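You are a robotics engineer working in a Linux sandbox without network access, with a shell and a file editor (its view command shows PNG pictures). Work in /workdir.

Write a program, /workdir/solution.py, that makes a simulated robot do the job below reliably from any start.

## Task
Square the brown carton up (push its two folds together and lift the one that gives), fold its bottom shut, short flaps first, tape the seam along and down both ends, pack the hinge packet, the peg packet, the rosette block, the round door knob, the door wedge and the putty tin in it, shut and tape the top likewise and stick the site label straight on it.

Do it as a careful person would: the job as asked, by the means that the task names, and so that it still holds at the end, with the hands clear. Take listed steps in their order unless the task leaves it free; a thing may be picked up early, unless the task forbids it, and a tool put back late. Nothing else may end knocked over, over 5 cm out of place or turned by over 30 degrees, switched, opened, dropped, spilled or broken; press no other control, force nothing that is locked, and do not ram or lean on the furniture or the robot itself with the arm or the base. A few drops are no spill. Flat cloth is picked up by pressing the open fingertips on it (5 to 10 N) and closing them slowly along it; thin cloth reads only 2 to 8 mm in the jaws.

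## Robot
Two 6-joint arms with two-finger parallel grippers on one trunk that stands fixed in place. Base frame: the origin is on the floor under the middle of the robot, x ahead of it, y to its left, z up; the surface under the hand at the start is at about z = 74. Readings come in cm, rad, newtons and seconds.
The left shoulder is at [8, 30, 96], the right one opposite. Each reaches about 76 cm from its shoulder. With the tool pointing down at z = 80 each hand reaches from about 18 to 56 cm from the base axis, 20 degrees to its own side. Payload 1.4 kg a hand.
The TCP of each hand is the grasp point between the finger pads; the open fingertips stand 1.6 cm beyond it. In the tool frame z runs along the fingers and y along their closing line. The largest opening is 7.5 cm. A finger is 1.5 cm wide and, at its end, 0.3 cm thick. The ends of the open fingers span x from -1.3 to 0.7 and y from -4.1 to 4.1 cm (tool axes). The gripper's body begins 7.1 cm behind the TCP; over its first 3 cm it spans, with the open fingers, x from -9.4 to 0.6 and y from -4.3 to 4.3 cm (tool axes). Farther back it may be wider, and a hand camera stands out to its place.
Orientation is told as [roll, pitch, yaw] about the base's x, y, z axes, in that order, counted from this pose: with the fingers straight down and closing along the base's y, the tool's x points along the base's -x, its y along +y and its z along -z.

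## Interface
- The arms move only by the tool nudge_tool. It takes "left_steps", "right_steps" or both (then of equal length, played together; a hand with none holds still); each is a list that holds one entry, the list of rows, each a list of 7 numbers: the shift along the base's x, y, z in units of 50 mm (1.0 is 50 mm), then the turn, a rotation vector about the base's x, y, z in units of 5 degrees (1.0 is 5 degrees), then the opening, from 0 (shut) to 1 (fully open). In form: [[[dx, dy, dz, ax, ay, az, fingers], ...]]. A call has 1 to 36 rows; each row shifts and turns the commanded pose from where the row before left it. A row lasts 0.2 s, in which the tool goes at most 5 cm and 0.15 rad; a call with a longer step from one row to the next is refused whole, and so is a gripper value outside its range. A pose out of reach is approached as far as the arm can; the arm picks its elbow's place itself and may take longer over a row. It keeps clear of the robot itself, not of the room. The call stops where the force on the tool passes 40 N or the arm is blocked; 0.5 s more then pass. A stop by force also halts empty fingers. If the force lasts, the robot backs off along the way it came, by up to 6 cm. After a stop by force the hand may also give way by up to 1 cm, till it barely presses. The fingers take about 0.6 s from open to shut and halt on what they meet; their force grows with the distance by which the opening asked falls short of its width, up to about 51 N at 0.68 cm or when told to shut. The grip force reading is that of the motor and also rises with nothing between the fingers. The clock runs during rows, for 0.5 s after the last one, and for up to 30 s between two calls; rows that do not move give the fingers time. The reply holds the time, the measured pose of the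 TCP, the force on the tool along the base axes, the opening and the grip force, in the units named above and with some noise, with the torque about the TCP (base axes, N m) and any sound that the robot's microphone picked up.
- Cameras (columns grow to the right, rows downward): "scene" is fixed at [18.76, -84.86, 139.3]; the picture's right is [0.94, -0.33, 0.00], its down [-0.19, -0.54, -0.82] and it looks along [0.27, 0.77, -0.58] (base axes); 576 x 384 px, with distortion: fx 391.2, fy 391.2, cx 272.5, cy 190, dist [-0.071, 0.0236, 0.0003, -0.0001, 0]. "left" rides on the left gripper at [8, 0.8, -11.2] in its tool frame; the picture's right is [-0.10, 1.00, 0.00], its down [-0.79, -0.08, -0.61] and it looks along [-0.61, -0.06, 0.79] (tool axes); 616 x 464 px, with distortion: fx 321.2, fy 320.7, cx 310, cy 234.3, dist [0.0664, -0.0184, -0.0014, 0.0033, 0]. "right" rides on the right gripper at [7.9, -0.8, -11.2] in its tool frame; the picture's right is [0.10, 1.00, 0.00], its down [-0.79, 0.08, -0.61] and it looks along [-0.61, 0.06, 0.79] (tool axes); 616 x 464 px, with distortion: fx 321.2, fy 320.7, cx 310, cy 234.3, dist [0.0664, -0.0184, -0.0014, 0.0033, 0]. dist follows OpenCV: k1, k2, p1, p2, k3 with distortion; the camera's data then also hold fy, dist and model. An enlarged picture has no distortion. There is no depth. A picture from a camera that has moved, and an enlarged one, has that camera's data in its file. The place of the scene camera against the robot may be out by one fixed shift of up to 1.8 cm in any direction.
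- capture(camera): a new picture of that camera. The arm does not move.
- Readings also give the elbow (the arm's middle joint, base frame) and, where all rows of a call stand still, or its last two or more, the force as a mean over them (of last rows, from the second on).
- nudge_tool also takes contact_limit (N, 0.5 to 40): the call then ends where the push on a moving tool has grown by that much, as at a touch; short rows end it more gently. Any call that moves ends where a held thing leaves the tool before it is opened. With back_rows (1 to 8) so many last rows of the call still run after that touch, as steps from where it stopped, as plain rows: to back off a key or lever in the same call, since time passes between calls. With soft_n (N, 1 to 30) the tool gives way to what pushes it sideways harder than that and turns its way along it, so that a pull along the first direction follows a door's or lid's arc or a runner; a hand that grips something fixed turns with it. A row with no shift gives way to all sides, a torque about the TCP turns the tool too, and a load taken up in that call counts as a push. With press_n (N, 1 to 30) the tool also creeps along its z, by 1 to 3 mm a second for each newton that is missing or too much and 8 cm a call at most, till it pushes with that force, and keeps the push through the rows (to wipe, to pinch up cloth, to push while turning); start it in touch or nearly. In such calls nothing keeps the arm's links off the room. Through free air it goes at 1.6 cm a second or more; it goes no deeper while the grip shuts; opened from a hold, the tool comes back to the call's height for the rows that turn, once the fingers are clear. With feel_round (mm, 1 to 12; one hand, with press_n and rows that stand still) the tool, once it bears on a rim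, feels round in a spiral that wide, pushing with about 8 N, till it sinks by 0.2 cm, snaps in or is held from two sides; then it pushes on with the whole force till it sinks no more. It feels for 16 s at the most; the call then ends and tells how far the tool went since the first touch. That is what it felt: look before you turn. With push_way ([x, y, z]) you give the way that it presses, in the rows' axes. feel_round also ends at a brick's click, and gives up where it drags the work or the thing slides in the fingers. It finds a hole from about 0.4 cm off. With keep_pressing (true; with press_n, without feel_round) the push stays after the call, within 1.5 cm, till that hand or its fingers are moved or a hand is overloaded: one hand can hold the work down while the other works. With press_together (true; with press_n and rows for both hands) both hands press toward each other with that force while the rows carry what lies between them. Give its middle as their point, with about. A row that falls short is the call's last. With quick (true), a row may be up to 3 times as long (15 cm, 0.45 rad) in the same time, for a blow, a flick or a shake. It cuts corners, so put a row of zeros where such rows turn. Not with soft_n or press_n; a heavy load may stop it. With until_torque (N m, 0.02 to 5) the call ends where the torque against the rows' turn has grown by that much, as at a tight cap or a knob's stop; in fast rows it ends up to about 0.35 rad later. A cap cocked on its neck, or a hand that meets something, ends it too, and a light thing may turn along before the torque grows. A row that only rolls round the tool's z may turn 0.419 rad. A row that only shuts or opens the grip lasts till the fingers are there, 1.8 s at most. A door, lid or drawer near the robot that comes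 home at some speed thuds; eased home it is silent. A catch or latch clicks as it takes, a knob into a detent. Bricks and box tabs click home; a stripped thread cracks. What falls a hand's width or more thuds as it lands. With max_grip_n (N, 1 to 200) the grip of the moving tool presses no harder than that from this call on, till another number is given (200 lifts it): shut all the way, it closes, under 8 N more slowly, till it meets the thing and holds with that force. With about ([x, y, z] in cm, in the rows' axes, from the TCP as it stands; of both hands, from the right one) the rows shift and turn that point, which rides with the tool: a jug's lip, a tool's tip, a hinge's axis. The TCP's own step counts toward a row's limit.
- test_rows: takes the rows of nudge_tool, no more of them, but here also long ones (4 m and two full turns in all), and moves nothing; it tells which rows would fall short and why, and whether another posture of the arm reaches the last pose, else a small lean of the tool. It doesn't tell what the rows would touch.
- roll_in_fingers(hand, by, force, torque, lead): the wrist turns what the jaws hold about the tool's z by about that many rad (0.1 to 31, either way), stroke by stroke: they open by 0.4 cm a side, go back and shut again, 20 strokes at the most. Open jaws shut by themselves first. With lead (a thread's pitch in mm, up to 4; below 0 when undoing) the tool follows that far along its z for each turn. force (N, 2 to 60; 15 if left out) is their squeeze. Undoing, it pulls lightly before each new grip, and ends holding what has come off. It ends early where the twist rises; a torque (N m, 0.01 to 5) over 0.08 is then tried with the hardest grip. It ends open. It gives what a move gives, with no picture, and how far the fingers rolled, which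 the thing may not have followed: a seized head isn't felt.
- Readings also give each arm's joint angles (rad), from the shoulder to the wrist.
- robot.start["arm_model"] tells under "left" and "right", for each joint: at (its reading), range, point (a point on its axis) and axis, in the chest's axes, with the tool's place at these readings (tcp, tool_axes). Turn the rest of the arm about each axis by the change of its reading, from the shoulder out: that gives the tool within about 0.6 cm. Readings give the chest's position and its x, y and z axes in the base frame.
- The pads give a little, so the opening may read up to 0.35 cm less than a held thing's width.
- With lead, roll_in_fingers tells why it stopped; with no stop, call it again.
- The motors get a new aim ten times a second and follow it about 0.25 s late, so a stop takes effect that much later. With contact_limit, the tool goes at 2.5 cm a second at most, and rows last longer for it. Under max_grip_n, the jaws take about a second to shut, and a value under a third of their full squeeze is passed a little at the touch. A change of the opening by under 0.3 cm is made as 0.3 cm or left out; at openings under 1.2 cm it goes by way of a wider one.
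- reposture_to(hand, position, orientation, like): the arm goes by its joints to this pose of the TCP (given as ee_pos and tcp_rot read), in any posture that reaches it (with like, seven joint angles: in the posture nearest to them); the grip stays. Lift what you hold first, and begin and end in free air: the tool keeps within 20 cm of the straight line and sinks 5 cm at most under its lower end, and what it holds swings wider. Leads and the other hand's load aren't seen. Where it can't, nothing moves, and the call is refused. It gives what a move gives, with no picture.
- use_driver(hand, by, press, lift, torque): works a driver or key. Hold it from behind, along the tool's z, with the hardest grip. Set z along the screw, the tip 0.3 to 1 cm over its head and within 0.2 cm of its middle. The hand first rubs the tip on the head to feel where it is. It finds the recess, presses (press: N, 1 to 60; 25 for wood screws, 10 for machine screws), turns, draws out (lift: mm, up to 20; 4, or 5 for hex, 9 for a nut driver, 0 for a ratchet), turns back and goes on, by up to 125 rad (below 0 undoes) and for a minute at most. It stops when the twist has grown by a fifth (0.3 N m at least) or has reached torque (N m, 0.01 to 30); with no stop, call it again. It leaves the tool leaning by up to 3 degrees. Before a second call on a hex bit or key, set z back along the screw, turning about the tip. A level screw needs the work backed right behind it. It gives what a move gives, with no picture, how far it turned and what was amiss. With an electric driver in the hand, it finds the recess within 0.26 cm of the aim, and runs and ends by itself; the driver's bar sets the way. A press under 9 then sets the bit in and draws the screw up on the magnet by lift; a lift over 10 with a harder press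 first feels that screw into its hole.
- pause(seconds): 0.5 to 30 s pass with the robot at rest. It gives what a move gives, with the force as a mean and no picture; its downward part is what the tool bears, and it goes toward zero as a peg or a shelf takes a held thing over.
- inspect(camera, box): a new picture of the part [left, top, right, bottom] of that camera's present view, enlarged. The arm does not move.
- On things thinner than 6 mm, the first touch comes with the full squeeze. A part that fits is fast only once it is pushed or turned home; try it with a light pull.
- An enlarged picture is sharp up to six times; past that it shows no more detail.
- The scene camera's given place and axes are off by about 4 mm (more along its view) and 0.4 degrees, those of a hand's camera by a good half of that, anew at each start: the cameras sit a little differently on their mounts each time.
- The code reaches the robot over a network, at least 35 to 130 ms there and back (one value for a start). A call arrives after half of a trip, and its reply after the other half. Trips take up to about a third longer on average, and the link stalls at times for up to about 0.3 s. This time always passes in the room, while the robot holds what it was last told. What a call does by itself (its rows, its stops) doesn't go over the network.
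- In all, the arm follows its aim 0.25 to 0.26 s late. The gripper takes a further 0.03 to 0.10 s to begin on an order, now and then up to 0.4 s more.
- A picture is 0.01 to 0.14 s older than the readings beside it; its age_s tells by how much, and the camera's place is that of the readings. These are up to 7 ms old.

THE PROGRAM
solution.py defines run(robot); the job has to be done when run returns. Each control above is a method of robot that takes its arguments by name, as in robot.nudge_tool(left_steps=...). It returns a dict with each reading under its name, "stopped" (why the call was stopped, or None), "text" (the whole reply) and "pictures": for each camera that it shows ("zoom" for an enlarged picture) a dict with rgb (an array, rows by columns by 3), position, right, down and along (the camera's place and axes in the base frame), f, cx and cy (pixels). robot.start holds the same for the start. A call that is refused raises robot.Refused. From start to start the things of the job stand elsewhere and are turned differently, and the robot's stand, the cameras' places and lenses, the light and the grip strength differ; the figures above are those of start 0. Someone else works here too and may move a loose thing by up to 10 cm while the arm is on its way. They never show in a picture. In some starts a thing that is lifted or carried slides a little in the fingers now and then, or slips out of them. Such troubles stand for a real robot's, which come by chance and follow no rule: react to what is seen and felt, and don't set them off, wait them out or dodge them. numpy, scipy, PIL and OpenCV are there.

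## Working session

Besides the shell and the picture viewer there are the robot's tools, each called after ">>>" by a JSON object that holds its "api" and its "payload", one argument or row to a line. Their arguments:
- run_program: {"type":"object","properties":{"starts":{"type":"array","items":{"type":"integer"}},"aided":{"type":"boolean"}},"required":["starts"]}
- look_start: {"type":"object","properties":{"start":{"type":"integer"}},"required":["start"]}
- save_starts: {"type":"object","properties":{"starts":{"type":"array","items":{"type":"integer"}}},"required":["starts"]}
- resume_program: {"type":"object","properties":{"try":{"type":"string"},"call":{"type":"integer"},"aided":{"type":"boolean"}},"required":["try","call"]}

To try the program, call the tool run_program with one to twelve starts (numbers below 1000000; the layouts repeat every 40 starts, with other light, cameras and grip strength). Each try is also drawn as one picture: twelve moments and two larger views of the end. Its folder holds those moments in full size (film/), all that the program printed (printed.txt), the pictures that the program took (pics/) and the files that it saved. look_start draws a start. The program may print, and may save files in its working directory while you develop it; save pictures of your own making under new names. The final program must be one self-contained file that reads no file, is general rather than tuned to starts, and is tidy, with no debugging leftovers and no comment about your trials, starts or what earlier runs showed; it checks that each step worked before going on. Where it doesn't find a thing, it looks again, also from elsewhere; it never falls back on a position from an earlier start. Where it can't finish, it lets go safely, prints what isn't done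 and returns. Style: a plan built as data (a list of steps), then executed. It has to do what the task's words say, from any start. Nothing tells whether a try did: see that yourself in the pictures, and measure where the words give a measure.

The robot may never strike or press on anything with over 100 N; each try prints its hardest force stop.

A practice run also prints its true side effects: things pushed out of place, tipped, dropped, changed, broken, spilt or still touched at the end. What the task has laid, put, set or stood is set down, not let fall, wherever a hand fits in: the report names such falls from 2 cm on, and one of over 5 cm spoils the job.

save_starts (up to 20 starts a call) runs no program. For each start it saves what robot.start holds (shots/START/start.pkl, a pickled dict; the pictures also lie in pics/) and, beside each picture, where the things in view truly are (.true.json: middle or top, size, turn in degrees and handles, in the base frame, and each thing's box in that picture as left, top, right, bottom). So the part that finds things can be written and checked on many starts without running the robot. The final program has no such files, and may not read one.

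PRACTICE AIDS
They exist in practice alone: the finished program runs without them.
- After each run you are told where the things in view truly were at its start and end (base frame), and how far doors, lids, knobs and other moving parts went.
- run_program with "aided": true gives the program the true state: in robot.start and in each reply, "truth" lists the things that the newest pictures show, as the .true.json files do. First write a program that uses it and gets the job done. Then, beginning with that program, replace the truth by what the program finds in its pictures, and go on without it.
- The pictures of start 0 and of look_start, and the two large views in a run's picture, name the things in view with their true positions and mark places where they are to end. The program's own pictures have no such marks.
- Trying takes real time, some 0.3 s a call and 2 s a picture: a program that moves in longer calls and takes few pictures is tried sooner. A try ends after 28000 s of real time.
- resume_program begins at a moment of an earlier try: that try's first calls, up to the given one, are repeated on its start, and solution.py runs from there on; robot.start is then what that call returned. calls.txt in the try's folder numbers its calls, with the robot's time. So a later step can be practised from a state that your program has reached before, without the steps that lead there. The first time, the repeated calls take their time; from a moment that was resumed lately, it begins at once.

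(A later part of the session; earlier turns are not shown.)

>>> {"api": "run_program", "payload": {
  "starts": [28,29,30,31,32,33,34,35]
}}

```text
start 28: the program ran to its end; ended at 1699 s after 829 calls; force stops 0; side effects: none; picture: runs/135_start28/film.png
truly, at the start (base frame, cm): brown carton middle [48.4, 3.3, 74.2], turned -84.0 degrees; hinge packet middle [27.7, 5.4, 75.4], turned 81.0 degrees; brown carton inside top [44.0, 2.9, 82.8], turned -84.0 degrees; peg packet middle [61.5, 26.0, 75.7], turned -154.0 degrees; rosette block middle [44.7, 23.8, 75.2], turned -158.0 degrees; round door knob middle [33.6, 26.5, 75.9], turned 12.0 degrees; door wedge middle [50.7, 37.0, 75.5], turned -85.0 degrees; putty tin middle [37.5, 45.6, 75.7], turned 25.0 degrees; site label middle [39.5, -54.1, 81.5], turned -82.0 degrees; brown carton front bottom flap middle [39.1, 2.4, 74.2], turned to 0.0 degrees (shut 90.0, open 0.0); brown carton left bottom flap middle [39.1, 5.9, 74.9], turned to 0.0 degrees (shut 90.0, open 0.0); brown carton back bottom flap middle [40.7, -14.5, 75.2], turned to 0.0 degrees (shut 90.0, open 0.0); brown carton right bottom flap middle [41.5, -18.0, 74.5], turned to -0.0 degrees (shut 90.0, open 0.0); brown carton left wall middle [48.1, 6.8, 74.9], turned to 2.0 degrees (shut 90.0, open 0.0); brown carton back wall middle [50.1, -13.6, 75.2], turned to 178.0 degrees (shut 90.0, open 0.0); brown carton left top flap middle [57.0, 7.7, 74.9], turned to 0.0 degrees (shut 90.0, open 0.0)
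truly, at the end (base frame, cm): brown carton middle [50.0, -4.5, 79.2], turned -87.0 degrees; site label middle [37.2, -4.7, 84.5], turned 3.0 degrees; label feeder middle [42.0, -53.7, 77.7], turned -82.0 degrees; blue tape gun middle [44.8, -34.4, 76.9], turned 17.0 degrees; brown carton right wall middle [41.9, -17.3, 79.2], turned to 88.9 degrees (shut 90.0, open 0.0); brown carton right top flap middle [41.7, -13.0, 83.7], turned to 93.2 degrees (shut 90.0, open 0.0); brown carton back top flap middle [37.0, -5.5, 84.3], turned to 90.2 degrees (shut 90.0, open 0.0); brown carton back wall middle [32.7, -5.7, 79.2], turned to 91.1 degrees (shut 90.0, open 0.0); brown carton front top flap middle [45.7, -4.8, 84.3], turned to 90.1 degrees (shut 90.0, open 0.0)
truly, parts that move: brown carton front bottom flap turns from 90 (shut) to 0 (open) degrees: 0 at the start, -0.1 to 90.6 on the way, 90 at the end; brown carton left bottom flap turns from 90 (shut) to 0 (open) degrees: 0 at the start, 0 to 163.6 on the way, 89.7 at the end; brown carton back bottom flap turns from 90 (shut) to 0 (open) degrees: 0 at the start, -2.8 to 90.5 on the way, 90 at the end; brown carton right bottom flap turns from 90 (shut) to 0 (open) degrees: -0 at the start, -0.1 to 163.9 on the way, 89.7 at the end; brown carton left wall turns from 90 (shut) to 0 (open) degrees: 2 at the start, 2 to 135 on the way, 88.9 at the end; brown carton back wall turns from 90 (shut) to 0 (open) degrees: 178 at the start, 45 to 178 on the way, 91.1 at the end; brown carton left top flap turns from 90 (shut) to 0 (open) degrees: 0 at the start, 0 to 140.8 on the way, 89.9 at the end; brown carton back top flap turns from 90 (shut) to 0 (open) degrees: 0 at the start, -1.6 to 90.4 on the way, 90.2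 at the end
Trying again to pack thing 1 of 6: the hinge packet has slipped from the fingers.
The carton is packed, taped and labelled.

start 29: the program ran to its end; ended at 1564 s after 762 calls; force stops 0; side effects: none; picture: runs/135_start29/film.png
truly, at the start (base frame, cm): brown carton middle [48.5, 9.0, 74.2], turned -90.0 degrees; hinge packet middle [43.5, 27.4, 75.4], turned 147.0 degrees; brown carton inside top [44.0, 9.0, 82.8], turned -90.0 degrees; peg packet middle [38.7, 46.0, 75.7], turned 39.0 degrees; rosette block middle [69.1, 27.3, 75.2], turned 103.0 degrees; round door knob middle [50.9, 46.9, 75.9], turned 70.0 degrees; door wedge middle [68.5, 20.1, 75.5], turned -172.0 degrees; putty tin middle [63.9, 40.0, 75.7], turned -46.0 degrees; site label middle [47.0, -45.0, 81.5], turned -90.0 degrees; brown carton back bottom flap middle [39.1, -8.0, 75.2], turned to 0.0 degrees (shut 90.0, open 0.0); brown carton left bottom flap middle [39.5, 12.5, 74.9], turned to 0.0 degrees (shut 90.0, open 0.0); brown carton front bottom flap middle [39.1, 9.0, 74.2], turned to 0.0 degrees (shut 90.0, open 0.0); brown carton left wall middle [48.5, 12.5, 74.9], turned to 2.0 degrees (shut 90.0, open 0.0); brown carton back wall middle [48.5, -8.0, 75.2], turned to 178.0 degrees (shut 90.0, open 0.0); brown carton left top flap middle [57.5, 12.5, 74.9], turned to 0.0 degrees (shut 90.0, open 0.0); brown carton front top flap middle [57.9, 9.0, 74.2], turned to 0.0 degrees (shut 90.0, open 0.0)
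truly, at the end (base frame, cm): brown carton middle [50.4, -5.2, 79.2], turned -91.0 degrees; site label middle [37.6, -4.7, 84.5], turned 0.0 degrees; label feeder middle [49.6, -45.0, 77.7], turned -90.0 degrees; brown carton right wall middle [41.6, -17.5, 79.2], turned to 88.7 degrees (shut 90.0, open 0.0); brown carton right top flap middle [41.5, -13.2, 83.7], turned to 92.2 degrees (shut 90.0, open 0.0); blue tape gun middle [51.6, -30.1, 76.9], turned 8.0 degrees; brown carton back top flap middle [37.3, -5.5, 84.3], turned to 90.3 degrees (shut 90.0, open 0.0); brown carton back wall middle [33.0, -5.4, 79.2], turned to 91.3 degrees (shut 90.0, open 0.0); brown carton front top flap middle [46.1, -5.2, 84.3], turned to 90.1 degrees (shut 90.0, open 0.0)
truly, parts that move: brown carton back bottom flap turns from 90 (shut) to 0 (open) degrees: 0 at the start, -3.1 to 90.5 on the way, 90 at the end; brown carton left bottom flap turns from 90 (shut) to 0 (open) degrees: 0 at the start, -0.3 to 162.4 on the way, 89.7 at the end; brown carton front bottom flap turns from 90 (shut) to 0 (open) degrees: 0 at the start, -0.1 to 90.5 on the way, 90 at the end; brown carton left wall turns from 90 (shut) to 0 (open) degrees: 2 at the start, 2 to 131.4 on the way, 88.7 at the end; brown carton back wall turns from 90 (shut) to 0 (open) degrees: 178 at the start, 45 to 178 on the way, 91.3 at the end; brown carton left top flap turns from 90 (shut) to 0 (open) degrees: 0 at the start, 0 to 140.8 on the way, 90 at the end; brown carton front top flap turns from 90 (shut) to 0 (open) degrees: 0 at the start, 0 to 90.3 on the way, 90.1 at the end; brown carton back top flap turns from 90 (shut) to 0 (open) degrees: 0 at the start, -0.9 to 90.4 on the way, 90.3 at the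 end
The carton is packed, taped and labelled.

start 30: the program ran to its end; ended at 1627 s after 785 calls; force stops 0; side effects: none; picture: runs/135_start30/film.png
truly, at the start (base frame, cm): brown carton middle [48.7, 18.0, 74.2], turned -83.0 degrees; hinge packet middle [57.5, 54.0, 75.4], turned 8.0 degrees; brown carton inside top [44.3, 17.5, 82.8], turned -83.0 degrees; peg packet middle [47.4, 38.7, 75.7], turned 154.0 degrees; rosette block middle [47.3, 49.3, 75.2], turned 86.0 degrees; round door knob middle [73.9, 19.7, 75.9], turned -142.0 degrees; door wedge middle [63.1, 37.8, 75.5], turned 160.0 degrees; putty tin middle [74.1, 34.1, 75.7], turned -37.0 degrees; site label middle [47.7, -37.7, 81.5], turned -96.0 degrees; brown carton back bottom flap middle [41.3, 0.0, 75.2], turned to 0.0 degrees (shut 90.0, open 0.0); brown carton right bottom flap middle [42.1, -3.4, 74.5], turned to -0.0 degrees (shut 90.0, open 0.0); brown carton left bottom flap middle [39.4, 20.4, 74.9], turned to 0.0 degrees (shut 90.0, open 0.0); brown carton front bottom flap middle [39.4, 16.9, 74.2], turned to 0.0 degrees (shut 90.0, open 0.0); brown carton back wall middle [50.7, 1.1, 75.2], turned to 178.0 degrees (shut 90.0, open 0.0); brown carton left wall middle [48.3, 21.5, 74.9], turned to 2.0 degrees (shut 90.0, open 0.0); brown carton left top flap middle [57.2, 22.5, 74.9], turned to 0.0 degrees (shut 90.0, open 0.0)
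truly, at the end (base frame, cm): brown carton middle [54.8, 5.5, 79.2], turned -92.0 degrees; site label middle [42.3, 5.7, 84.5], turned 0.0 degrees; label feeder middle [50.3, -38.0, 77.7], turned -96.0 degrees; brown carton back top flap middle [41.7, 5.5, 84.3], turned to 90.2 degrees (shut 90.0, open 0.0); brown carton back wall middle [37.4, 5.6, 79.2], turned to 91.4 degrees (shut 90.0, open 0.0); brown carton front top flap middle [50.5, 5.6, 84.3], turned to 89.9 degrees (shut 90.0, open 0.0); brown carton right wall middle [45.7, -6.6, 79.2], turned to 88.6 degrees (shut 90.0, open 0.0)
truly, parts that move: brown carton back bottom flap turns from 90 (shut) to 0 (open) degrees: 0 at the start, -3.3 to 90.5 on the way, 90 at the end; brown carton right bottom flap turns from 90 (shut) to 0 (open) degrees: -0 at the start, -1.5 to 165.6 on the way, 89.7 at the end; brown carton left bottom flap turns from 90 (shut) to 0 (open) degrees: 0 at the start, -0.5 to 162.6 on the way, 89.7 at the end; brown carton front bottom flap turns from 90 (shut) to 0 (open) degrees: 0 at the start, -0.7 to 90.5 on the way, 90 at the end; brown carton back wall turns from 90 (shut) to 0 (open) degrees: 178 at the start, 45 to 178 on the way, 91.4 at the end; brown carton left wall turns from 90 (shut) to 0 (open) degrees: 2 at the start, 2 to 133 on the way, 88.6 at the end; brown carton left top flap turns from 90 (shut) to 0 (open) degrees: 0 at the start, 0 to 140.7 on the way, 89.9 at the end; brown carton front top flap turns from 90 (shut) to 0 (open) degrees: 0 at the start, 0 to 90.3 on the way, 89.9 at the end
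The carton is packed, taped and labelled.

start 31: the program ran to its end; ended at 1228 s after 595 calls; force stops 0; side effects: none; picture: runs/135_start31/film.png
truly, at the start (base frame, cm): brown carton middle [30.8, 15.5, 74.2], turned -91.0 degrees; hinge packet middle [35.8, 32.6, 75.4], turned 4.0 degrees; brown carton inside top [26.3, 15.5, 82.8], turned -91.0 degrees; peg packet middle [48.5, 51.1, 75.7], turned 124.0 degrees; rosette block middle [54.6, 40.5, 75.2], turned -166.0 degrees; round door knob middle [24.7, 37.2, 75.9], turned -102.0 degrees; door wedge middle [53.0, 26.3, 75.5], turned 26.0 degrees; putty tin middle [33.7, 53.6, 75.7], turned -69.0 degrees; site label middle [39.2, -43.9, 81.5], turned -108.0 degrees; brown carton back wall middle [30.6, -1.5, 75.2], turned to 178.0 degrees (shut 90.0, open 0.0); brown carton back bottom flap middle [21.2, -1.4, 75.2], turned to 0.0 degrees (shut 90.0, open 0.0); brown carton back top flap middle [40.0, -1.6, 75.2], turned to 0.0 degrees (shut 90.0, open 0.0); brown carton front bottom flap middle [21.4, 15.5, 74.2], turned to 0.0 degrees (shut 90.0, open 0.0); brown carton left wall middle [30.8, 19.0, 74.9], turned to 2.0 degrees (shut 90.0, open 0.0); brown carton left bottom flap middle [21.8, 19.1, 74.9], turned to 0.0 degrees (shut 90.0, open 0.0); brown carton front top flap middle [40.2, 15.4, 74.2], turned to 0.0 degrees (shut 90.0, open 0.0)
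truly, at the end (base frame, cm): brown carton middle [30.8, -0.2, 79.2], turned 89.0 degrees; hinge packet middle [37.1, 0.8, 76.0], turned -91.0 degrees; brown carton inside top [39.5, -0.3, 74.8], turned 89.0 degrees; peg packet middle [43.0, -0.1, 76.2], turned -90.0 degrees; round door knob middle [24.7, 37.2, 75.9], turned -102.0 degrees; door wedge middle [43.5, -8.1, 76.2], turned -90.0 degrees; putty tin middle [35.8, -1.8, 78.9], turned -155.0 degrees; site label middle [39.2, -43.9, 81.5], turned -108.0 degrees; blue tape gun middle [21.8, -55.2, 76.9], turned 18.0 degrees; label feeder middle [41.7, -44.7, 77.7], turned -108.0 degrees; brown carton right top flap middle [39.6, 12.0, 88.2], turned to -1.5 degrees (shut 90.0, open 0.0); brown carton left top flap middle [39.3, -12.5, 88.2], turned to 0.1 degrees (shut 90.0, open 0.0); brown carton right wall middle [39.6, 11.9, 79.2], turned to 89.9 degrees (shut 90.0, open 0.0); brown carton left wall middle [39.3, -12.5, 79.2], turned to 89.9 degrees (shut 90.0, open 0.0); brown carton front top flap middle [30.7, -0.2, 88.6], turned to -1.2 degrees (shut 90.0, open 0.0); brown carton left bottom flap middle [39.4, -8.2, 74.5], turned to 89.8 degrees (shut 90.0, open 0.0)
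truly, parts that move: brown carton back wall turns from 90 (shut) to 0 (open) degrees: 178 at the start, 45 to 178 on the way, 90.1 at the end; brown carton back bottom flap turns from 90 (shut) to 0 (open) degrees: 0 at the start, -1.8 to 90.6 on the way, 90.1 at the end; brown carton back top flap turns from 90 (shut) to 0 (open) degrees: 0 at the start, -0.9 to 2.4 on the way, 1.4 at the end; brown carton front bottom flap turns from 90 (shut) to 0 (open) degrees: 0 at the start, -0.3 to 90.6 on the way, 90.1 at the end; brown carton left wall turns from 90 (shut) to 0 (open) degrees: 2 at the start, 2 to 131.9 on the way, 89.9 at the end; brown carton left bottom flap turns from 90 (shut) to 0 (open) degrees: 0 at the start, 0 to 163.1 on the way, 89.8 at the end; brown carton front top flap turns from 90 (shut) to 0 (open) degrees: 0 at the start, -1.2 to 1.3 on the way, -1.2 at the end; brown carton left top flap turns from 90 (shut) to 0 (open) degrees: 0 at the start, 0 to 0.1 on the way, 0.1 at the end
Trying again to tape the bottom down its other end: the gun has slipped from the fingers.
Trying again to pack thing 6 of 6: a move was stopped.
Trying again to pack thing 6 of 6: the round door knob lies out of reach.
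Trying again to pack thing 6 of 6: the round door knob lies out of reach.
Not done: pack thing 6 of 6 (the round door knob lies out of reach); fold the top shut and tape its seam; turn the carton round; tape the top down its other end; put the tape gun back; stick the label on.

start 32: the program ran to its end; ended at 1762 s after 855 calls; force stops 1, the hardest at 40 N; side effects: none; picture: runs/135_start32/film.png
truly, at the start (base frame, cm): brown carton middle [37.7, 21.1, 74.2], turned -76.0 degrees; hinge packet middle [26.7, 65.8, 75.4], turned 105.0 degrees; brown carton inside top [33.3, 20.0, 82.8], turned -76.0 degrees; peg packet middle [41.5, 59.1, 75.7], turned -167.0 degrees; rosette block middle [51.5, 52.0, 75.2], turned 125.0 degrees; round door knob middle [57.5, 42.0, 75.9], turned -91.0 degrees; door wedge middle [42.1, 44.1, 75.5], turned -98.0 degrees; putty tin middle [56.4, 62.5, 75.7], turned -136.0 degrees; site label middle [38.6, -31.5, 81.5], turned -106.0 degrees; brown carton back bottom flap middle [32.7, 2.4, 75.2], turned to 0.0 degrees (shut 90.0, open 0.0); brown carton back wall middle [41.8, 4.6, 75.2], turned to 178.0 degrees (shut 90.0, open 0.0); brown carton front bottom flap middle [28.6, 18.9, 74.2], turned to 0.0 degrees (shut 90.0, open 0.0); brown carton left bottom flap middle [28.1, 22.4, 74.9], turned to 0.0 degrees (shut 90.0, open 0.0); brown carton left wall middle [36.8, 24.5, 74.9], turned to 2.0 degrees (shut 90.0, open 0.0); brown carton back top flap middle [50.9, 6.9, 75.2], turned to 0.0 degrees (shut 90.0, open 0.0); blue tape gun middle [45.8, -15.4, 76.9], turned -5.0 degrees
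truly, at the end (base frame, cm): brown carton middle [49.9, 5.9, 79.2], turned -101.0 degrees; site label middle [36.9, 8.2, 84.5], turned -9.0 degrees; label feeder middle [41.1, -32.3, 77.7], turned -106.0 degrees; brown carton left wall middle [43.8, 19.4, 79.2], turned to 88.6 degrees (shut 90.0, open 0.0); brown carton back top flap middle [37.1, 8.1, 84.3], turned to 90.1 degrees (shut 90.0, open 0.0); brown carton back wall middle [32.8, 8.9, 79.2], turned to 91.4 degrees (shut 90.0, open 0.0); brown carton front top flap middle [45.7, 6.8, 84.3], turned to 90.0 degrees (shut 90.0, open 0.0); blue tape gun middle [46.3, -15.1, 76.9], turned -5.0 degrees; brown carton right wall middle [39.0, -4.5, 79.2], turned to 88.6 degrees (shut 90.0, open 0.0)
truly, parts that move: brown carton back bottom flap turns from 90 (shut) to 0 (open) degrees: 0 at the start, -3.3 to 90.4 on the way, 90 at the end; brown carton back wall turns from 90 (shut) to 0 (open) degrees: 178 at the start, 45 to 178 on the way, 91.4 at the end; brown carton front bottom flap turns from 90 (shut) to 0 (open) degrees: 0 at the start, -0.1 to 90.4 on the way, 90 at the end; brown carton left bottom flap turns from 90 (shut) to 0 (open) degrees: 0 at the start, -0.6 to 163 on the way, 89.7 at the end; brown carton left wall turns from 90 (shut) to 0 (open) degrees: 2 at the start, 2 to 131.3 on the way, 88.6 at the end; brown carton back top flap turns from 90 (shut) to 0 (open) degrees: 0 at the start, -1.2 to 90.4 on the way, 90.1 at the end; brown carton left top flap turns from 90 (shut) to 0 (open) degrees: 0 at the start, 0 to 140.7 on the way, 89.8 at the end; brown carton front top flap turns from 90 (shut) to 0 (open) degrees: 0 at the start, -0.8 to 90.3 on the way, 90 at the end
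Trying again to pack thing 1 of 6: the door wedge has slipped from the fingers.
Trying again to pack thing 6 of 6: a move was stopped.
The carton is packed, taped and labelled.

start 33: the program ran to its end; ended at 1656 s after 827 calls; force stops 0; side effects: none; picture: runs/135_start33/film.png
truly, at the start (base frame, cm): brown carton middle [36.7, 7.0, 74.2], turned -75.0 degrees; hinge packet middle [68.1, 31.4, 75.4], turned -90.0 degrees; brown carton inside top [32.4, 5.9, 82.8], turned -75.0 degrees; peg packet middle [37.3, 29.2, 75.7], turned -155.0 degrees; rosette block middle [59.7, 9.9, 75.2], turned -37.0 degrees; round door knob middle [55.3, 37.2, 75.9], turned -4.0 degrees; door wedge middle [48.3, 45.1, 75.5], turned -33.0 degrees; putty tin middle [51.4, 27.9, 75.7], turned -175.0 degrees; site label middle [34.3, -48.1, 81.5], turned -90.0 degrees; label feeder middle [36.9, -48.1, 77.7], turned -90.0 degrees; blue tape gun middle [46.8, -32.2, 76.9], turned 3.0 degrees; brown carton right bottom flap middle [33.2, -15.1, 74.5], turned to -0.0 degrees (shut 90.0, open 0.0); brown carton back bottom flap middle [31.9, -11.8, 75.2], turned to 0.0 degrees (shut 90.0, open 0.0); brown carton right wall middle [41.9, -12.8, 74.5], turned to 2.0 degrees (shut 90.0, open 0.0); brown carton back wall middle [41.0, -9.4, 75.2], turned to 178.0 degrees (shut 90.0, open 0.0); brown carton back top flap middle [50.1, -7.0, 75.2], turned to 0.0 degrees (shut 90.0, open 0.0)
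truly, at the end (base frame, cm): brown carton middle [49.9, -4.5, 79.2], turned -88.0 degrees; site label middle [37.4, -4.2, 84.5], turned 3.0 degrees; label feeder middle [36.9, -48.1, 77.7], turned -89.0 degrees; blue tape gun middle [48.0, -32.3, 76.9], turned 3.0 degrees; brown carton right wall middle [41.7, -17.2, 79.2], turned to 88.7 degrees (shut 90.0, open 0.0); brown carton right top flap middle [41.5, -12.8, 83.7], turned to 93.0 degrees (shut 90.0, open 0.0); brown carton back top flap middle [36.9, -5.3, 84.3], turned to 90.3 degrees (shut 90.0, open 0.0); brown carton back wall middle [32.6, -5.5, 79.2], turned to 91.3 degrees (shut 90.0, open 0.0); brown carton left wall middle [40.8, 7.2, 79.2], turned to 88.7 degrees (shut 90.0, open 0.0); brown carton front top flap middle [45.6, -4.6, 84.3], turned to 90.1 degrees (shut 90.0, open 0.0); brown carton left top flap middle [41.1, 2.9, 83.9], turned to 90.0 degrees (shut 90.0, open 0.0)
truly, parts that move: brown carton right bottom flap turns from 90 (shut) to 0 (open) degrees: -0 at the start, -0.7 to 163.6 on the way, 89.7 at the end; brown carton back bottom flap turns from 90 (shut) to 0 (open) degrees: 0 at the start, -2.2 to 90.4 on the way, 90 at the end; brown carton right wall turns from 90 (shut) to 0 (open) degrees: 2 at the start, 2 to 135 on the way, 88.7 at the end; brown carton back wall turns from 90 (shut) to 0 (open) degrees: 178 at the start, 45 to 178 on the way, 91.3 at the end; brown carton back top flap turns from 90 (shut) to 0 (open) degrees: 0 at the start, -1.3 to 90.4 on the way, 90.3 at the end; brown carton left wall turns from 90 (shut) to 0 (open) degrees: 2 at the start, 2 to 131.4 on the way, 88.7 at the end; brown carton left bottom flap turns from 90 (shut) to 0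 (open) degrees: 0 at the start, 0 to 164 on the way, 89.7 at the end; brown carton left top flap turns from 90 (shut) to 0 (open) degrees: 0 at the start, 0 to 140.7 on the way, 90 at the end
Trying again to pack thing 1 of 6: the rosette block is not rightly in the fingers.
The carton is packed, taped and labelled.

start 34: the program ran to its end; ended at 1568 s after 753 calls; force stops 0; side effects: none; picture: runs/135_start34/film.png
truly, at the start (base frame, cm): brown carton middle [45.2, 5.0, 74.2], turned -101.0 degrees; hinge packet middle [38.9, 26.1, 75.4], turned 1.0 degrees; brown carton inside top [40.8, 5.8, 82.8], turned -101.0 degrees; peg packet middle [37.4, 46.8, 75.7], turned -94.0 degrees; rosette block middle [49.6, 23.1, 75.2], turned -100.0 degrees; round door knob middle [40.5, 34.6, 75.9], turned -103.0 degrees; door wedge middle [50.6, 39.1, 75.5], turned -59.0 degrees; putty tin middle [65.6, 38.2, 75.7], turned -168.0 degrees; site label middle [43.0, -47.6, 81.5], turned -119.0 degrees; brown carton back bottom flap middle [32.8, -9.9, 75.2], turned to 0.0 degrees (shut 90.0, open 0.0); brown carton front bottom flap middle [36.0, 6.7, 74.2], turned to 0.0 degrees (shut 90.0, open 0.0); brown carton left bottom flap middle [37.0, 10.1, 74.9], turned to 0.0 degrees (shut 90.0, open 0.0); brown carton back wall middle [42.0, -11.7, 75.2], turned to 178.0 degrees (shut 90.0, open 0.0); brown carton left wall middle [45.8, 8.4, 74.9], turned to 2.0 degrees (shut 90.0, open 0.0); brown carton back top flap middle [51.2, -13.4, 75.2], turned to 0.0 degrees (shut 90.0, open 0.0); brown carton front top flap middle [54.4, 3.2, 74.2], turned to 0.0 degrees (shut 90.0, open 0.0)
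truly, at the end (base frame, cm): brown carton middle [50.3, -2.8, 79.2], turned -89.0 degrees; site label middle [37.4, -3.1, 84.5], turned 3.0 degrees; label feeder middle [45.3, -48.9, 77.7], turned -119.0 degrees; brown carton right wall middle [41.9, -15.4, 79.2], turned to 88.7 degrees (shut 90.0, open 0.0); brown carton right top flap middle [41.7, -11.1, 83.7], turned to 92.5 degrees (shut 90.0, open 0.0); blue tape gun middle [54.7, -30.4, 76.9], turned 13.0 degrees; brown carton back top flap middle [37.3, -3.5, 84.3], turned to 90.1 degrees (shut 90.0, open 0.0); brown carton back wall middle [32.9, -3.6, 79.2], turned to 91.3 degrees (shut 90.0, open 0.0); brown carton left wall middle [41.4, 9.0, 79.2], turned to 88.7 degrees (shut 90.0, open 0.0); brown carton front top flap middle [46.0, -2.9, 84.3], turned to 90.1 degrees (shut 90.0, open 0.0); brown carton left top flap middle [41.5, 4.7, 83.9], turned to 89.9 degrees (shut 90.0, open 0.0)
truly, parts that move: brown carton back bottom flap turns from 90 (shut) to 0 (open) degrees: 0 at the start, -2.2 to 90.4 on the way, 90 at the end; brown carton front bottom flap turns from 90 (shut) to 0 (open) degrees: 0 at the start, -0.1 to 90.5 on the way, 90 at the end; brown carton left bottom flap turns from 90 (shut) to 0 (open) degrees: 0 at the start, 0 to 163.5 on the way, 89.7 at the end; brown carton back wall turns from 90 (shut) to 0 (open) degrees: 178 at the start, 45 to 178 on the way, 91.3 at the end; brown carton left wall turns from 90 (shut) to 0 (open) degrees: 2 at the start, 2 to 131.4 on the way, 88.7 at the end; brown carton back top flap turns from 90 (shut) to 0 (open) degrees: 0 at the start, -1.1 to 90.4 on the way, 90.1 at the end; brown carton front top flap turns from 90 (shut)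 to 0 (open) degrees: 0 at the start, -0.7 to 90.3 on the way, 90.1 at the end; brown carton left top flap turns from 90 (shut) to 0 (open) degrees: 0 at the start, -1.5 to 140.7 on the way, 89.9 at the end
The carton is packed, taped and labelled.

start 35: the program ran to its end; ended at 1091 s after 543 calls; force stops 5, the hardest at 40 N; side effects: site carton right top is still touched; site pegs is still touched; picture: runs/135_start35/film.png
truly, at the start (base frame, cm): brown carton middle [49.1, 13.5, 74.2], turned -86.0 degrees; hinge packet middle [45.8, 42.6, 75.4], turned -114.0 degrees; brown carton inside top [44.7, 13.2, 82.8], turned -86.0 degrees; peg packet middle [63.0, 31.8, 75.7], turned -76.0 degrees; rosette block middle [72.9, 20.1, 75.2], turned 165.0 degrees; round door knob middle [71.3, 30.9, 75.9], turned 103.0 degrees; door wedge middle [53.2, 31.5, 75.5], turned -148.0 degrees; putty tin middle [61.4, 46.0, 75.7], turned 72.0 degrees; site label middle [52.0, -40.0, 81.5], turned -90.0 degrees; brown carton back bottom flap middle [40.8, -4.0, 75.2], turned to 0.0 degrees (shut 90.0, open 0.0); brown carton right bottom flap middle [41.5, -7.5, 74.5], turned to -0.0 degrees (shut 90.0, open 0.0); brown carton left bottom flap middle [40.0, 16.4, 74.9], turned to 0.0 degrees (shut 90.0, open 0.0); brown carton front bottom flap middle [39.8, 12.9, 74.2], turned to 0.0 degrees (shut 90.0, open 0.0); brown carton back wall middle [50.2, -3.5, 75.2], turned to 178.0 degrees (shut 90.0, open 0.0); brown carton left wall middle [48.9, 17.0, 74.9], turned to 2.0 degrees (shut 90.0, open 0.0); brown carton left top flap middle [57.9, 17.6, 74.9], turned to 0.0 degrees (shut 90.0, open 0.0)
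truly, at the end (base frame, cm): brown carton middle [57.5, 22.0, 79.2], turned 144.0 degrees; brown carton inside top [62.6, 29.0, 74.8], turned 144.0 degrees; peg packet middle [54.9, 30.6, 81.7], turned -3.0 degrees; round door knob middle [74.6, 35.0, 75.9], turned 61.0 degrees; putty tin middle [61.4, 46.0, 75.7], turned 72.0 degrees; site label middle [52.0, -40.0, 81.5], turned -90.0 degrees; brown carton right wall middle [52.8, 36.1, 79.2], turned to 90.2 degrees (shut 90.0, open 0.0); brown carton right top flap middle [52.6, 36.2, 88.2], turned to -2.3 degrees (shut 90.0, open 0.0); brown carton front bottom flap middle [60.0, 25.4, 74.2], turned to 90.2 degrees (shut 90.0, open 0.0); brown carton front top flap middle [57.5, 22.0, 88.6], turned to 1.0 degrees (shut 90.0, open 0.0); brown carton back wall middle [67.8, 35.9, 79.2], turned to 89.8 degrees (shut 90.0, open 0.0); brown carton back top flap middle [67.8, 36.0, 88.6], turned to -1.1 degrees (shut 90.0, open 0.0); brown carton left wall middle [72.5, 21.8, 79.2], turned to 90.2 degrees (shut 90.0, open 0.0); brown carton left top flap middle [72.5, 21.7, 88.2], turned to -1.3 degrees (shut 90.0, open 0.0); label feeder middle [54.6, -40.0, 77.7], turned -90.0 degrees; blue tape gun middle [34.5, -54.1, 76.9], turned 18.0 degrees
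truly, parts that move: brown carton back bottom flap turns from 90 (shut) to 0 (open) degrees: 0 at the start, -2.4 to 90.7 on the way, 90.1 at the end; brown carton right bottom flap turns from 90 (shut) to 0 (open) degrees: -0 at the start, -1.4 to 165.5 on the way, 89.9 at the end; brown carton left bottom flap turns from 90 (shut) to 0 (open) degrees: 0 at the start, 0 to 163.6 on the way, 89.9 at the end; brown carton front bottom flap turns from 90 (shut) to 0 (open) degrees: 0 at the start, -0.5 to 90.7 on the way, 90.2 at the end; brown carton back wall turns from 90 (shut) to 0 (open) degrees: 178 at the start, 45 to 178 on the way, 89.8 at the end; brown carton left wall turns from 90 (shut) to 0 (open) degrees: 2 at the start, 2 to 129.3 on the way, 90.2 at the end; brown carton left top flap turns from 90 (shut) to 0 (open) degrees: 0 at the start, -1.4 to 1.4 on the way, -1.3 at the end; brown carton front top flap turns from 90 (shut) to 0 (open) degrees: 0 at the start, 0 to 1.5 on the way, 1 at the end
Trying again to tape the bottom down its other end: the tape does not stick.
Trying again to pack thing 4 of 6: a move was stopped.
Trying again to pack thing 4 of 6: a move was stopped.
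Trying again to pack thing 4 of 6: a move was stopped.
Not done: pack thing 4 of 6 (a move was stopped); pack thing 5 of 6; pack thing 6 of 6; fold the top shut and tape its seam; turn the carton round; tape the top down its other end; put the tape gun back; stick the label on; take the hands clear (a move was stopped).
```

```bash
cd /workdir; ls runs/135_start31 runs/135_start35; tail -40 runs/135_start31/calls.txt | cut -c1-200; grep -n -i "stop" runs/135_start3[125]/calls.txt | cut -c1-260 | head -30
```

```text
runs/135_start31:
calls.txt
film
film.png
pics
printed.txt
solution.py

runs/135_start35:
calls.txt
film
film.png
pics
printed.txt
solution.py
556 1150.5 s nudge_tool
557 1151.6 s nudge_tool
558 1155.0 s nudge_tool
559 1155.8 s reposture_to
560 1159.2 s nudge_tool
561 1161.8 s pause
562 1161.9 s capture
563 1162.0 s capture
564 1164.4 s nudge_tool
565 1167.0 s pause
566 1167.0 s capture
567 1167.1 s capture
568 1173.8 s pause
569 1174.9 s nudge_tool
570 1176.1 s nudge_tool
571 1179.5 s nudge_tool
572 1183.1 s nudge_tool
573 1185.6 s pause
574 1185.7 s capture
575 1185.8 s capture
576 1188.2 s nudge_tool
577 1190.8 s pause
578 1190.8 s capture
579 1190.9 s capture
580 1197.9 s pause
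581 1199.1 s nudge_tool
582 1200.3 s nudge_tool
583 1203.7 s nudge_tool
584 1207.3 s nudge_tool
585 1209.9 s pause
586 1210.0 s capture
587 1210.0 s capture
588 1212.6 s nudge_tool
589 1215.2 s pause
590 1215.4 s capture
591 1215.5 s capture
592 1222.6 s pause
593 1223.8 s nudge_tool
594 1225.0 s nudge_tool
595 1228.4 s nudge_tool
```

```bash
cd /workdir; cat src/h_pack.py
```

```text
# ---------------------------------------------------------------- packing

# Where each thing goes, across and along the carton, what it lies on, and how far it is slid along to get there.
# The short flaps must be able to dip in.
SLOTS = {'hinge packet': (-3.1, 1.0, None, 0), 'peg packet': (3.1, 0, None, 1.7),
         'rosette block': (-2.9, -7.5, None, 0), 'door wedge': (3.3, -7.9, None, 1.7),
         'round door knob': (3.1, 0, 'peg packet', 0), 'putty tin': (-3.1, 0, 'hinge packet', 0)}
BOTTOM_LAYER = [name for name, slot in SLOTS.items() if not slot[2]]
AFTER = {'peg packet': ['door wedge'], 'round door knob': BOTTOM_LAYER, 'putty tin': BOTTOM_LAYER}
CLAMPS = [(lean, side) for lean in sorted(range(-50, 51, 10), key=abs) for side in (1, -1)]
SLANT = 32


def holding(thing, grip, up=0.0, twist=0.0):
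    """The tool pose for a grip (turn against the thing, lean, how far short of its middle) on a thing."""
    yaw, lean, short = grip
    F = turn(Z, thing.yaw + yaw + twist)
    R = F @ rpy(0, -lean)
    pads = level(thing.centre, thing.foot + up + max(0.5, lean / 10 - 4.5) + cos(lean) + 0.7 * sin(lean)) - short * F @ X
    return pads - 0.6 * R[:, 2], R


def hovering(thing, grip, twist):
    """Over a grip, and so far back that the camera has the thing in view."""
    yaw, lean, short = grip
    return holding(thing, (yaw, lean, short + max(0, lean - 25) / 6), 6, twist)


def grips(thing):
    """All grips across a thing, those nearest to its middle first."""
    period, spare = min(TURNS[thing.name], 180) or 15, (thing.size[0] / 2 - 1.3) * bool(TURNS[thing.name])
    found = []
    for yaw in range(0, 360, period):
        heavy = 1.4 * cos(yaw) * (thing.name == 'door wedge')
        found += [(abs(short - heavy) + abs(lean - 20) / 15, (yaw, lean, short)) for lean in range(0, 56, 5)
                  for short in np.arange(-4, 5) * 0.65 if abs(short) <= spare and abs(short - heavy) < 2.7]
    return [grip for _, grip in sorted(found)]


def free_grip(bot, thing, grip, twist=0.0, spare=0.5):
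    """Whether the open hand can come down on a thing, with room to spare."""
    blocks = blocks_of(bot, thing.name) + [Thing(PLATFORM.size + 2.4, PLATFORM.centre, foot=PLATFORM.foot - 1.2)]
    poses = [holding(thing, grip, 0, twist), holding(thing, grip, 6, twist), hovering(thing, grip, twist)]
    beyond = [(p + 2.5 * spare * unit(p - vec(6, 30, 96)), R) for p, R in poses]
    return not thing.fallen and reach('left', poses + beyond) > spare / 8 and all(
        clearance(bot, 'left', pose, 7.5, blocks) > spare for pose in poses)


def way_in(box, name, grip):
    """The poses by which the hand lowers a thing into its slot, leaning a little away from the nearer wall."""
    across, along, under, slide = SLOTS[name]
    foot = TABLE + 2 * CARD + (ITEMS[under][2] if under else 0)
    slot = Thing(ITEMS[name], box.place + box.axes @ vec(across, along, 0), box.yaw - 90 - grip[0], foot, name)
    p, R = holding(slot, grip)
    rise, tilt, way = TABLE + 21 - foot, -9 if across > 0 else 6, []
    for up in (*line(rise, 2.8, 7), *[0.6] * bool(slide), 0):
        inward, tilted = (np.interp(up, [2, 9, rise], values) for values in ([0, across - 1.5, across - 1], [tilt, -10, -22]))
        way.append((p + box.axes @ vec(-inward, slide * bool(up), up), turn(box.axes[:, 1], tilted) @ R))
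    return way, slot


def walls_of(box):
    u, v = line(0, 1, 24)[:, None, None], line(0, 1, 11)[:, None]
    return balls(np.vstack([(a + (b - a) * u + (d - a) * v).reshape(-1, 3) for a, b, _, d in box.panels()[:8]]), CARD / 2)


def packing_grips(box, thing):
    """The grips with which the hand fits into the open carton, down to the thing's slot."""
    walls = walls_of(box)

    @cache
    def room_for(lean, short):
        way = way_in(box, thing.name, (0, lean, short))[0]
        hands = [body('left', joints('left', *pose)[0], thing.size[1] + 0.9) for pose in way]
        return min(20 * reach('left', way), *(gap(hand, walls) for hand in hands)) if hands[-1][36, 1] < box.place[1] + LONG else -9

    enough = min(0.45, max(room_for(*grip[1:]) for grip in grips(thing)) - 0.2)
    return [grip for grip in grips(thing) if room_for(*grip[1:]) > enough]


def lift(bot, thing, p, R, gripped):
    """Lifts a thing that the left hand has gripped in a given pose; otherwise it will have to be looked for."""
    if not gripped:
        bot.lost[thing.name] = thing.centre
        bot.misgrips += [(thing.name, thing.fallen)] * (bot.left.opening > 1)
        raise Trouble(f'the {thing.name} is not rightly in the fingers')
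    ends = [(thing.centre + thing.axes @ X * end * (thing.size[0] - thing.size[1]) / 2 - p) @ R for end in (-1, 1)]
    bot.left.hold(thing.name, balls(ends, thing.size[1] / 2))
    bot.known['taken'] = thing, p, R
    del bot.things[thing.name]
    bot.go('left', (p + 6 * Z, R), step=2)


def take(bot, name, grip, twist=0.0):
    """Grips a thing with the left hand and lifts it."""
    def plan():
        thing = bot.things[name]
        require(free_grip(bot, thing, grip, twist, 0.05), f'the {name} cannot be taken as it lies now', Shifted)
        return dict(left=(*hovering(thing, grip, twist), 1)), thing

    _, thing = approach(bot, name, plan)
    bot.known['target'] = name
    bot.limit_grip('left', GENTLE_GRIP)
    bot.go('left', holding(thing, grip, 6, twist), holding(thing, grip, 3, twist), settle=2)
    bot.go('left', holding(thing, grip, 0, twist), step=1, settle=1)
    low = bot.left.aim[0]
    bot.feel_down('left')
    sunk = bot.left.pose()[0][2] - low[2]
    note('sunk', sunk)
    require(sunk < 0.7, f'the fingers have come down on the {name}')
    bot.go('left', (low + (sunk + 0.3) * Z, None, None, NONE), (None, None, 0), rest=4)
    show(bot, 'low', ['left'])
    spy_item(bot, name, 'shut', thing)
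    lift(bot, thing.varied([0, 0, twist]), *holding(thing, grip, 0, twist), -0.5 < bot.left.opening - thing.size[1] < 0.45)


def release(bot):
    bot.feel_down('left')
    bot.left.hold(None)
    bot.go('left', (None, None, min(1, (bot.left.opening + 1.05) / 7.5), NONE), rest=3)


def set_down(bot, thing, p, R, back=NONE):
    """Lowers the left hand to a pose in which it lets go of a thing; it draws back as told, then rises."""
    travel(bot, left=(p + 6 * Z, R, 0))
    bot.go('left', (p + 2 * Z,), settle=2)
    bot.go('left', (p,), step=0.6)
    spy_item(bot, thing.name, 'down', thing)
    release(bot)
    bot.things[thing.name] = thing
    bot.go('left', *[(q,) for q in line(p, p + back, int(norm(back)) + 1)[1:]], (p + back + 6 * Z,))


def free_places(bot, thing, farthest, angles):
    """Where a thing might be set down, each place with bearings for the hand: the nearest of the roomy ones first."""
    (front, _, left), blocks = bot.known['edges'], blocks_of(bot, thing.name) + work_room(bot)
    places = [(vec(6, 30, thing.centre[2]) + turn(Z, bearing) @ X * radius, bearing)
              for radius in range(24, farthest + 1, 2) for bearing in range(-10, 61, 5)]
    places = [(p, bearing) for p, bearing in places if p[0] > front + 5 and p[1] < left - 7 and norm(p - thing.centre) > 2]
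    places.sort(key=lambda place: norm(place[0] - thing.centre) - 10 * min(7.5, room(balls([place[0]], 0), blocks)))
    return [(p, bearing + angle) for p, bearing in places for angle in angles]


def set_by(bot, name, grip, twist):
    """Moves a thing to the nearest place that is out of the way and from which it can be packed."""
    thing, box = bot.things[name], Carton(bot.known['work place'], 0, lower=[90] * 4) if lying(bot) else bot.things['carton']
    wanted = packing_grips(box, thing)
    for p, bearing in free_places(bot, thing, 48, (0, 30, -30)):
        place = Thing(thing.size, p, bearing - grip[0], name=name)
        if free_grip(bot, place, grip, spare=1.0) and any(free_grip(bot, place, later, spare=1.1) for later in wanted[:12]):
            note('set by', name, grip, twist, place.centre, place.yaw)
            take(bot, name, grip, twist)
            return set_down(bot, place, *holding(place, grip))
    raise Trouble(f'there is no room to set the {name} by')


def clamping(thing, lean, side):
    """The tool pose for a grip on the top and bottom of a thing that lies on its side."""
    axis = thing.axes[:, 2]
    R = frame(turn(axis, lean) @ np.cross(axis, np.cross(axis, Z)), side * axis)
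    return thing.centre - 1.4 * thing.axes[:, 0] * (thing.name == 'door wedge') - 1.2 * R[:, 2], R


def free_clamp(bot, thing, grip, spare):
    p, R = clamping(thing, *grip)
    poses, blocks = [(p, R), (p + 6 * Z, R), (p - 7 * R[:, 2], R)], blocks_of(bot, thing.name) + [TABLE_TOP]
    return reach('left', poses) > spare / 8 and all(clearance(bot, 'left', pose, 7.5, blocks) > spare for pose in poses)


def tipping(bot, thing, grip):
    """A pose in which the hand, one finger under the other, holds a clamped thing nearly upright; and the way out from under it."""
    (p, R), blocks = clamping(thing, *grip), blocks_of(bot, thing.name)
    corners = (thing.shape()[0] - p) @ R
    for place, bearing in free_places(bot, thing, 54, grip[1] * vec(10, 35, 60)):
        ahead = turn(Z, bearing) @ X
        F = frame(ahead * cos(SLANT) - Z * sin(SLANT), grip[1] * (ahead * sin(SLANT) + Z * cos(SLANT)))
        low, back = level(place, TABLE - (corners @ F[2]).min()), 0.8 * Z - 5 * ahead
        poses = [(low + shift, F) for shift in (NONE, 6 * Z, back, back + 6 * Z)]
        if room(balls([place], 5), blocks) > 0 and all(clearance(bot, 'left', pose, 5, blocks, 0.1) > 1 for pose in poses):
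            return low, F, back
    raise Trouble(f'there is no room to turn the {thing.name} up')


def turn_up(bot, name, grip):
    """Takes a thing that has fallen over and sets it down so nearly upright that it tips back onto its bottom."""
    def plan():
        thing = bot.things[name]
        require(thing.fallen and free_clamp(bot, thing, grip, 0.05), f'the {name} cannot be taken as it lies now', Shifted)
        p, R = clamping(thing, *grip)
        return dict(left=(p - 7 * R[:, 2], R, 1)), thing, p, R

    _, thing, p, R = approach(bot, name, plan)
    low, F, back = tipping(bot, thing, grip)
    bot.known['target'] = name; note('turn up', name, grip, thing.centre, thing.yaw, thing.tilt, '->', low)
    bot.limit_grip('left', GENTLE_GRIP)
    bot.go('left', (p - 4 * R[:, 2], R), settle=2)
    bot.go('left', (p,), step=1, settle=1)
    bot.go('left', (None, None, 0), rest=4)
    spy_item(bot, name, 'clamped', thing); show(bot, 'clamped', ['left'])
    lift(bot, thing, p, R, 1.2 < bot.left.opening < thing.size[2] + 0.25)
    set_down(bot, Thing(thing.size, low, name=name), low, F, back)
    require(make_out(bot, name) or search(bot, name, ['left'], 30), f'the {name} is not found')


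def work_room(bot):
    """The blocks in which the middle of a thing would be in the way of the work on the carton."""
    blocks = [Thing((34, 40, 20), bot.known['work place'])]
    if still_flat(bot):
        blocks += [Thing((30, 44, 20), flat.place, flat.yaw) for flat in track_of(bot)] + [Thing((30, 51, 20), bot.known['squaring place'])]
    return blocks


def put_in(bot, name, grip):
    """Takes a thing and sets it down in its slot."""
    def plan():
        way = way_in(bot.things['carton'], name, grip)[0]
        return dict(left=(*way[0], 0), right=(*bot.right.aim, 1)), way

    note('put in', name, grip)
    take(bot, name, grip)
    _, way = approach(bot, 'carton', plan, refine=False)
    bot.go('left', *way[:7], step=2, settle=2)
    spy_item(bot, name, 'above', way_in(bot.things['carton'], name, grip)[1])
    bot.go('left', *way[7:], step=0.6)
    spy_item(bot, name, 'down', way_in(bot.things['carton'], name, grip)[1]); show(bot, 'down', ['left'])
    release(bot)
    bot.go('left', (way[-1][0] + 2.5 * Z,), *way[5::-1], step=2)
    spy_item(bot, name, 'in', way_in(bot.things['carton'], name, grip)[1]); spy(bot, 'in')
    bot.known['packed'] = way_in(bot.things['carton'], name, grip)[1]


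def in_carton(bot, expected):
    """Looks down into the open carton for a thing: where it is expected, then all over the bottom. True if it is there."""
    box, views = bot.things['carton'], []
    for aside in (0, 25, -25):
        views += watch(bot, 'carton', ['left'], aside, 10, 32)
        thing, merit = fit(expected, views, [1.5, 1.5, 8], [box])
        note('   inside', expected.name, merit, merit.parts, thing.centre - expected.centre); spy_view(views[-1], thing)
        if merit > 0:
            break
    else:
        thing, merit = Survey(views, True).seek(expected.name, [], bot.known['edges'], box.place, LONG)
        note('   anywhere', expected.name, merit, thing.centre - box.place, thing.tilt); spy_view(views[-1], thing)
    return merit > 0 and box.block().distance(thing.centre) < 0


def check_packed(bot):
    thing = bot.known['packed']
    require(in_carton(bot, thing), f'the {thing.name} is not seen in the carton', Doubt)


def any_grip(bot, thing, spare):
    """A grip and a twist against it with which the thing can be taken at all, if there is one."""
    options = ((grip, twist) for twist in (0, 15, -15, 25, -25) for grip in grips(thing))
    return next((option for option in options if free_grip(bot, thing, *option, spare)), None)


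def hook(thing, aside, lean):
    """The pose with the fingertips hooked over a thing's far top edge, and the way in which they draw it."""
    out, wedge = turn(Z, heading(thing.centre - vec(6, 30, 0)) + aside) @ X, thing.name == 'door wedge'
    ray = thing.centre - 1.8 * wedge * thing.axes[:, 0] + line(NONE, 7 * out, 71)
    edge = ray[thing.distance(ray) < 0][-1]
    height = np.interp((edge - thing.centre) @ thing.axes[:, 0], [-4.2, 4.2], [3.4, 0.3]) if wedge else thing.size[2]
    R = rpy(0, -lean, heading(out))
    return tip(level(edge + 1.5 * out, TABLE + max(1, height - (63 - lean) / 20)), R), R, -out


def drag(bot, name):
    """Draws a thing that is too far off for a grip toward the arm."""
    def merit(option):
        p, R, way = option
        blocks, track = blocks_of(bot, name), line(NONE, 8 * way, 5)
        free = [clearance(bot, 'left', (p + shift, R), 2.3, blocks, -1) + 1 for shift in track]
        free.append(room(balls(bot.things[name].centre + track[1:], 4), blocks) + 1)
        return 10 * min(0.15, reach('left', [(p - 0.8 * way, R)])) + 0.3 * min(2, *free)

    def plan():
        p, R, way = max((hook(bot.things[name], aside, lean) for aside in (0, 12, -12, 25, -25) for lean in range(40, 61, 4)), key=merit)
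        require(reach('left', [(p, R)]) > -0.1, f'the {name} lies out of reach')
        return dict(left=(p + 7 * way + 5 * Z, R, 1)), p, way

    _, p, way = approach(bot, name, plan)
    bot.known['target'] = name
    bot.go('left', (p + 3 * way + 5 * Z, None, 0.3), (p + 2 * Z,), step=1.5, settle=1)
    show(bot, 'over', ['left'])
    bot.go('left', (p,), (p, None, None, 2 * way - 3 * Z), (p + 8 * way,), step=0.4, rest=1)
    show(bot, 'drawn', ['left'])
    bot.go('left', (None, None, None, NONE), (p + 8 * way + 5 * Z,), step=1.5)
    bot.things[name] = bot.things[name].varied([*8 * way[:2], 0])
    find(bot, name, hands=['left'])


def bring_nearer(bot, things):
    """Makes one of the things easier to take: sets it by or turns it up, or drags the nearest one where none can be gripped."""
    for spare in (0.5, 0.2):
        for thing in things:
            clamps = [grip for grip in CLAMPS if thing.fallen and free_clamp(bot, thing, grip, spare)]
            if clamps:
                return turn_up(bot, thing.name, clamps[0])
            grip = any_grip(bot, thing, spare)
            if grip:
                return set_by(bot, thing.name, *grip)
    drag(bot, things[0].name)


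def clear_work_place(bot):
    """Sets by what lies where the carton is to be made up."""
    for name in [*ITEMS] * 4:
        if room(balls([bot.things[name].centre], 0), work_room(bot)) < 0:
            with suppress(Shifted):
                bring_nearer(bot, [bot.things[name]])


def pack_one(bot):
    """Packs the nearest thing whose turn it is. Where none can be taken as it lies, one is first brought nearer."""
    find(bot, 'carton')
    for _ in range(8):
        waiting = [bot.things[name] for name in ITEMS if name in bot.things]
        due = [thing for thing in waiting if not any(name in bot.things for name in AFTER.get(thing.name, ()))]
        due.sort(key=lambda thing: norm(thing.centre - vec(6, 30, TABLE)))
        with suppress(Shifted):
            for thing in due:
                for grip in packing_grips(bot.things['carton'], thing):
                    if free_grip(bot, thing, grip):
                        return put_in(bot, thing.name, grip)
            bring_nearer(bot, due)
    raise Trouble('the things cannot be brought within reach')
```

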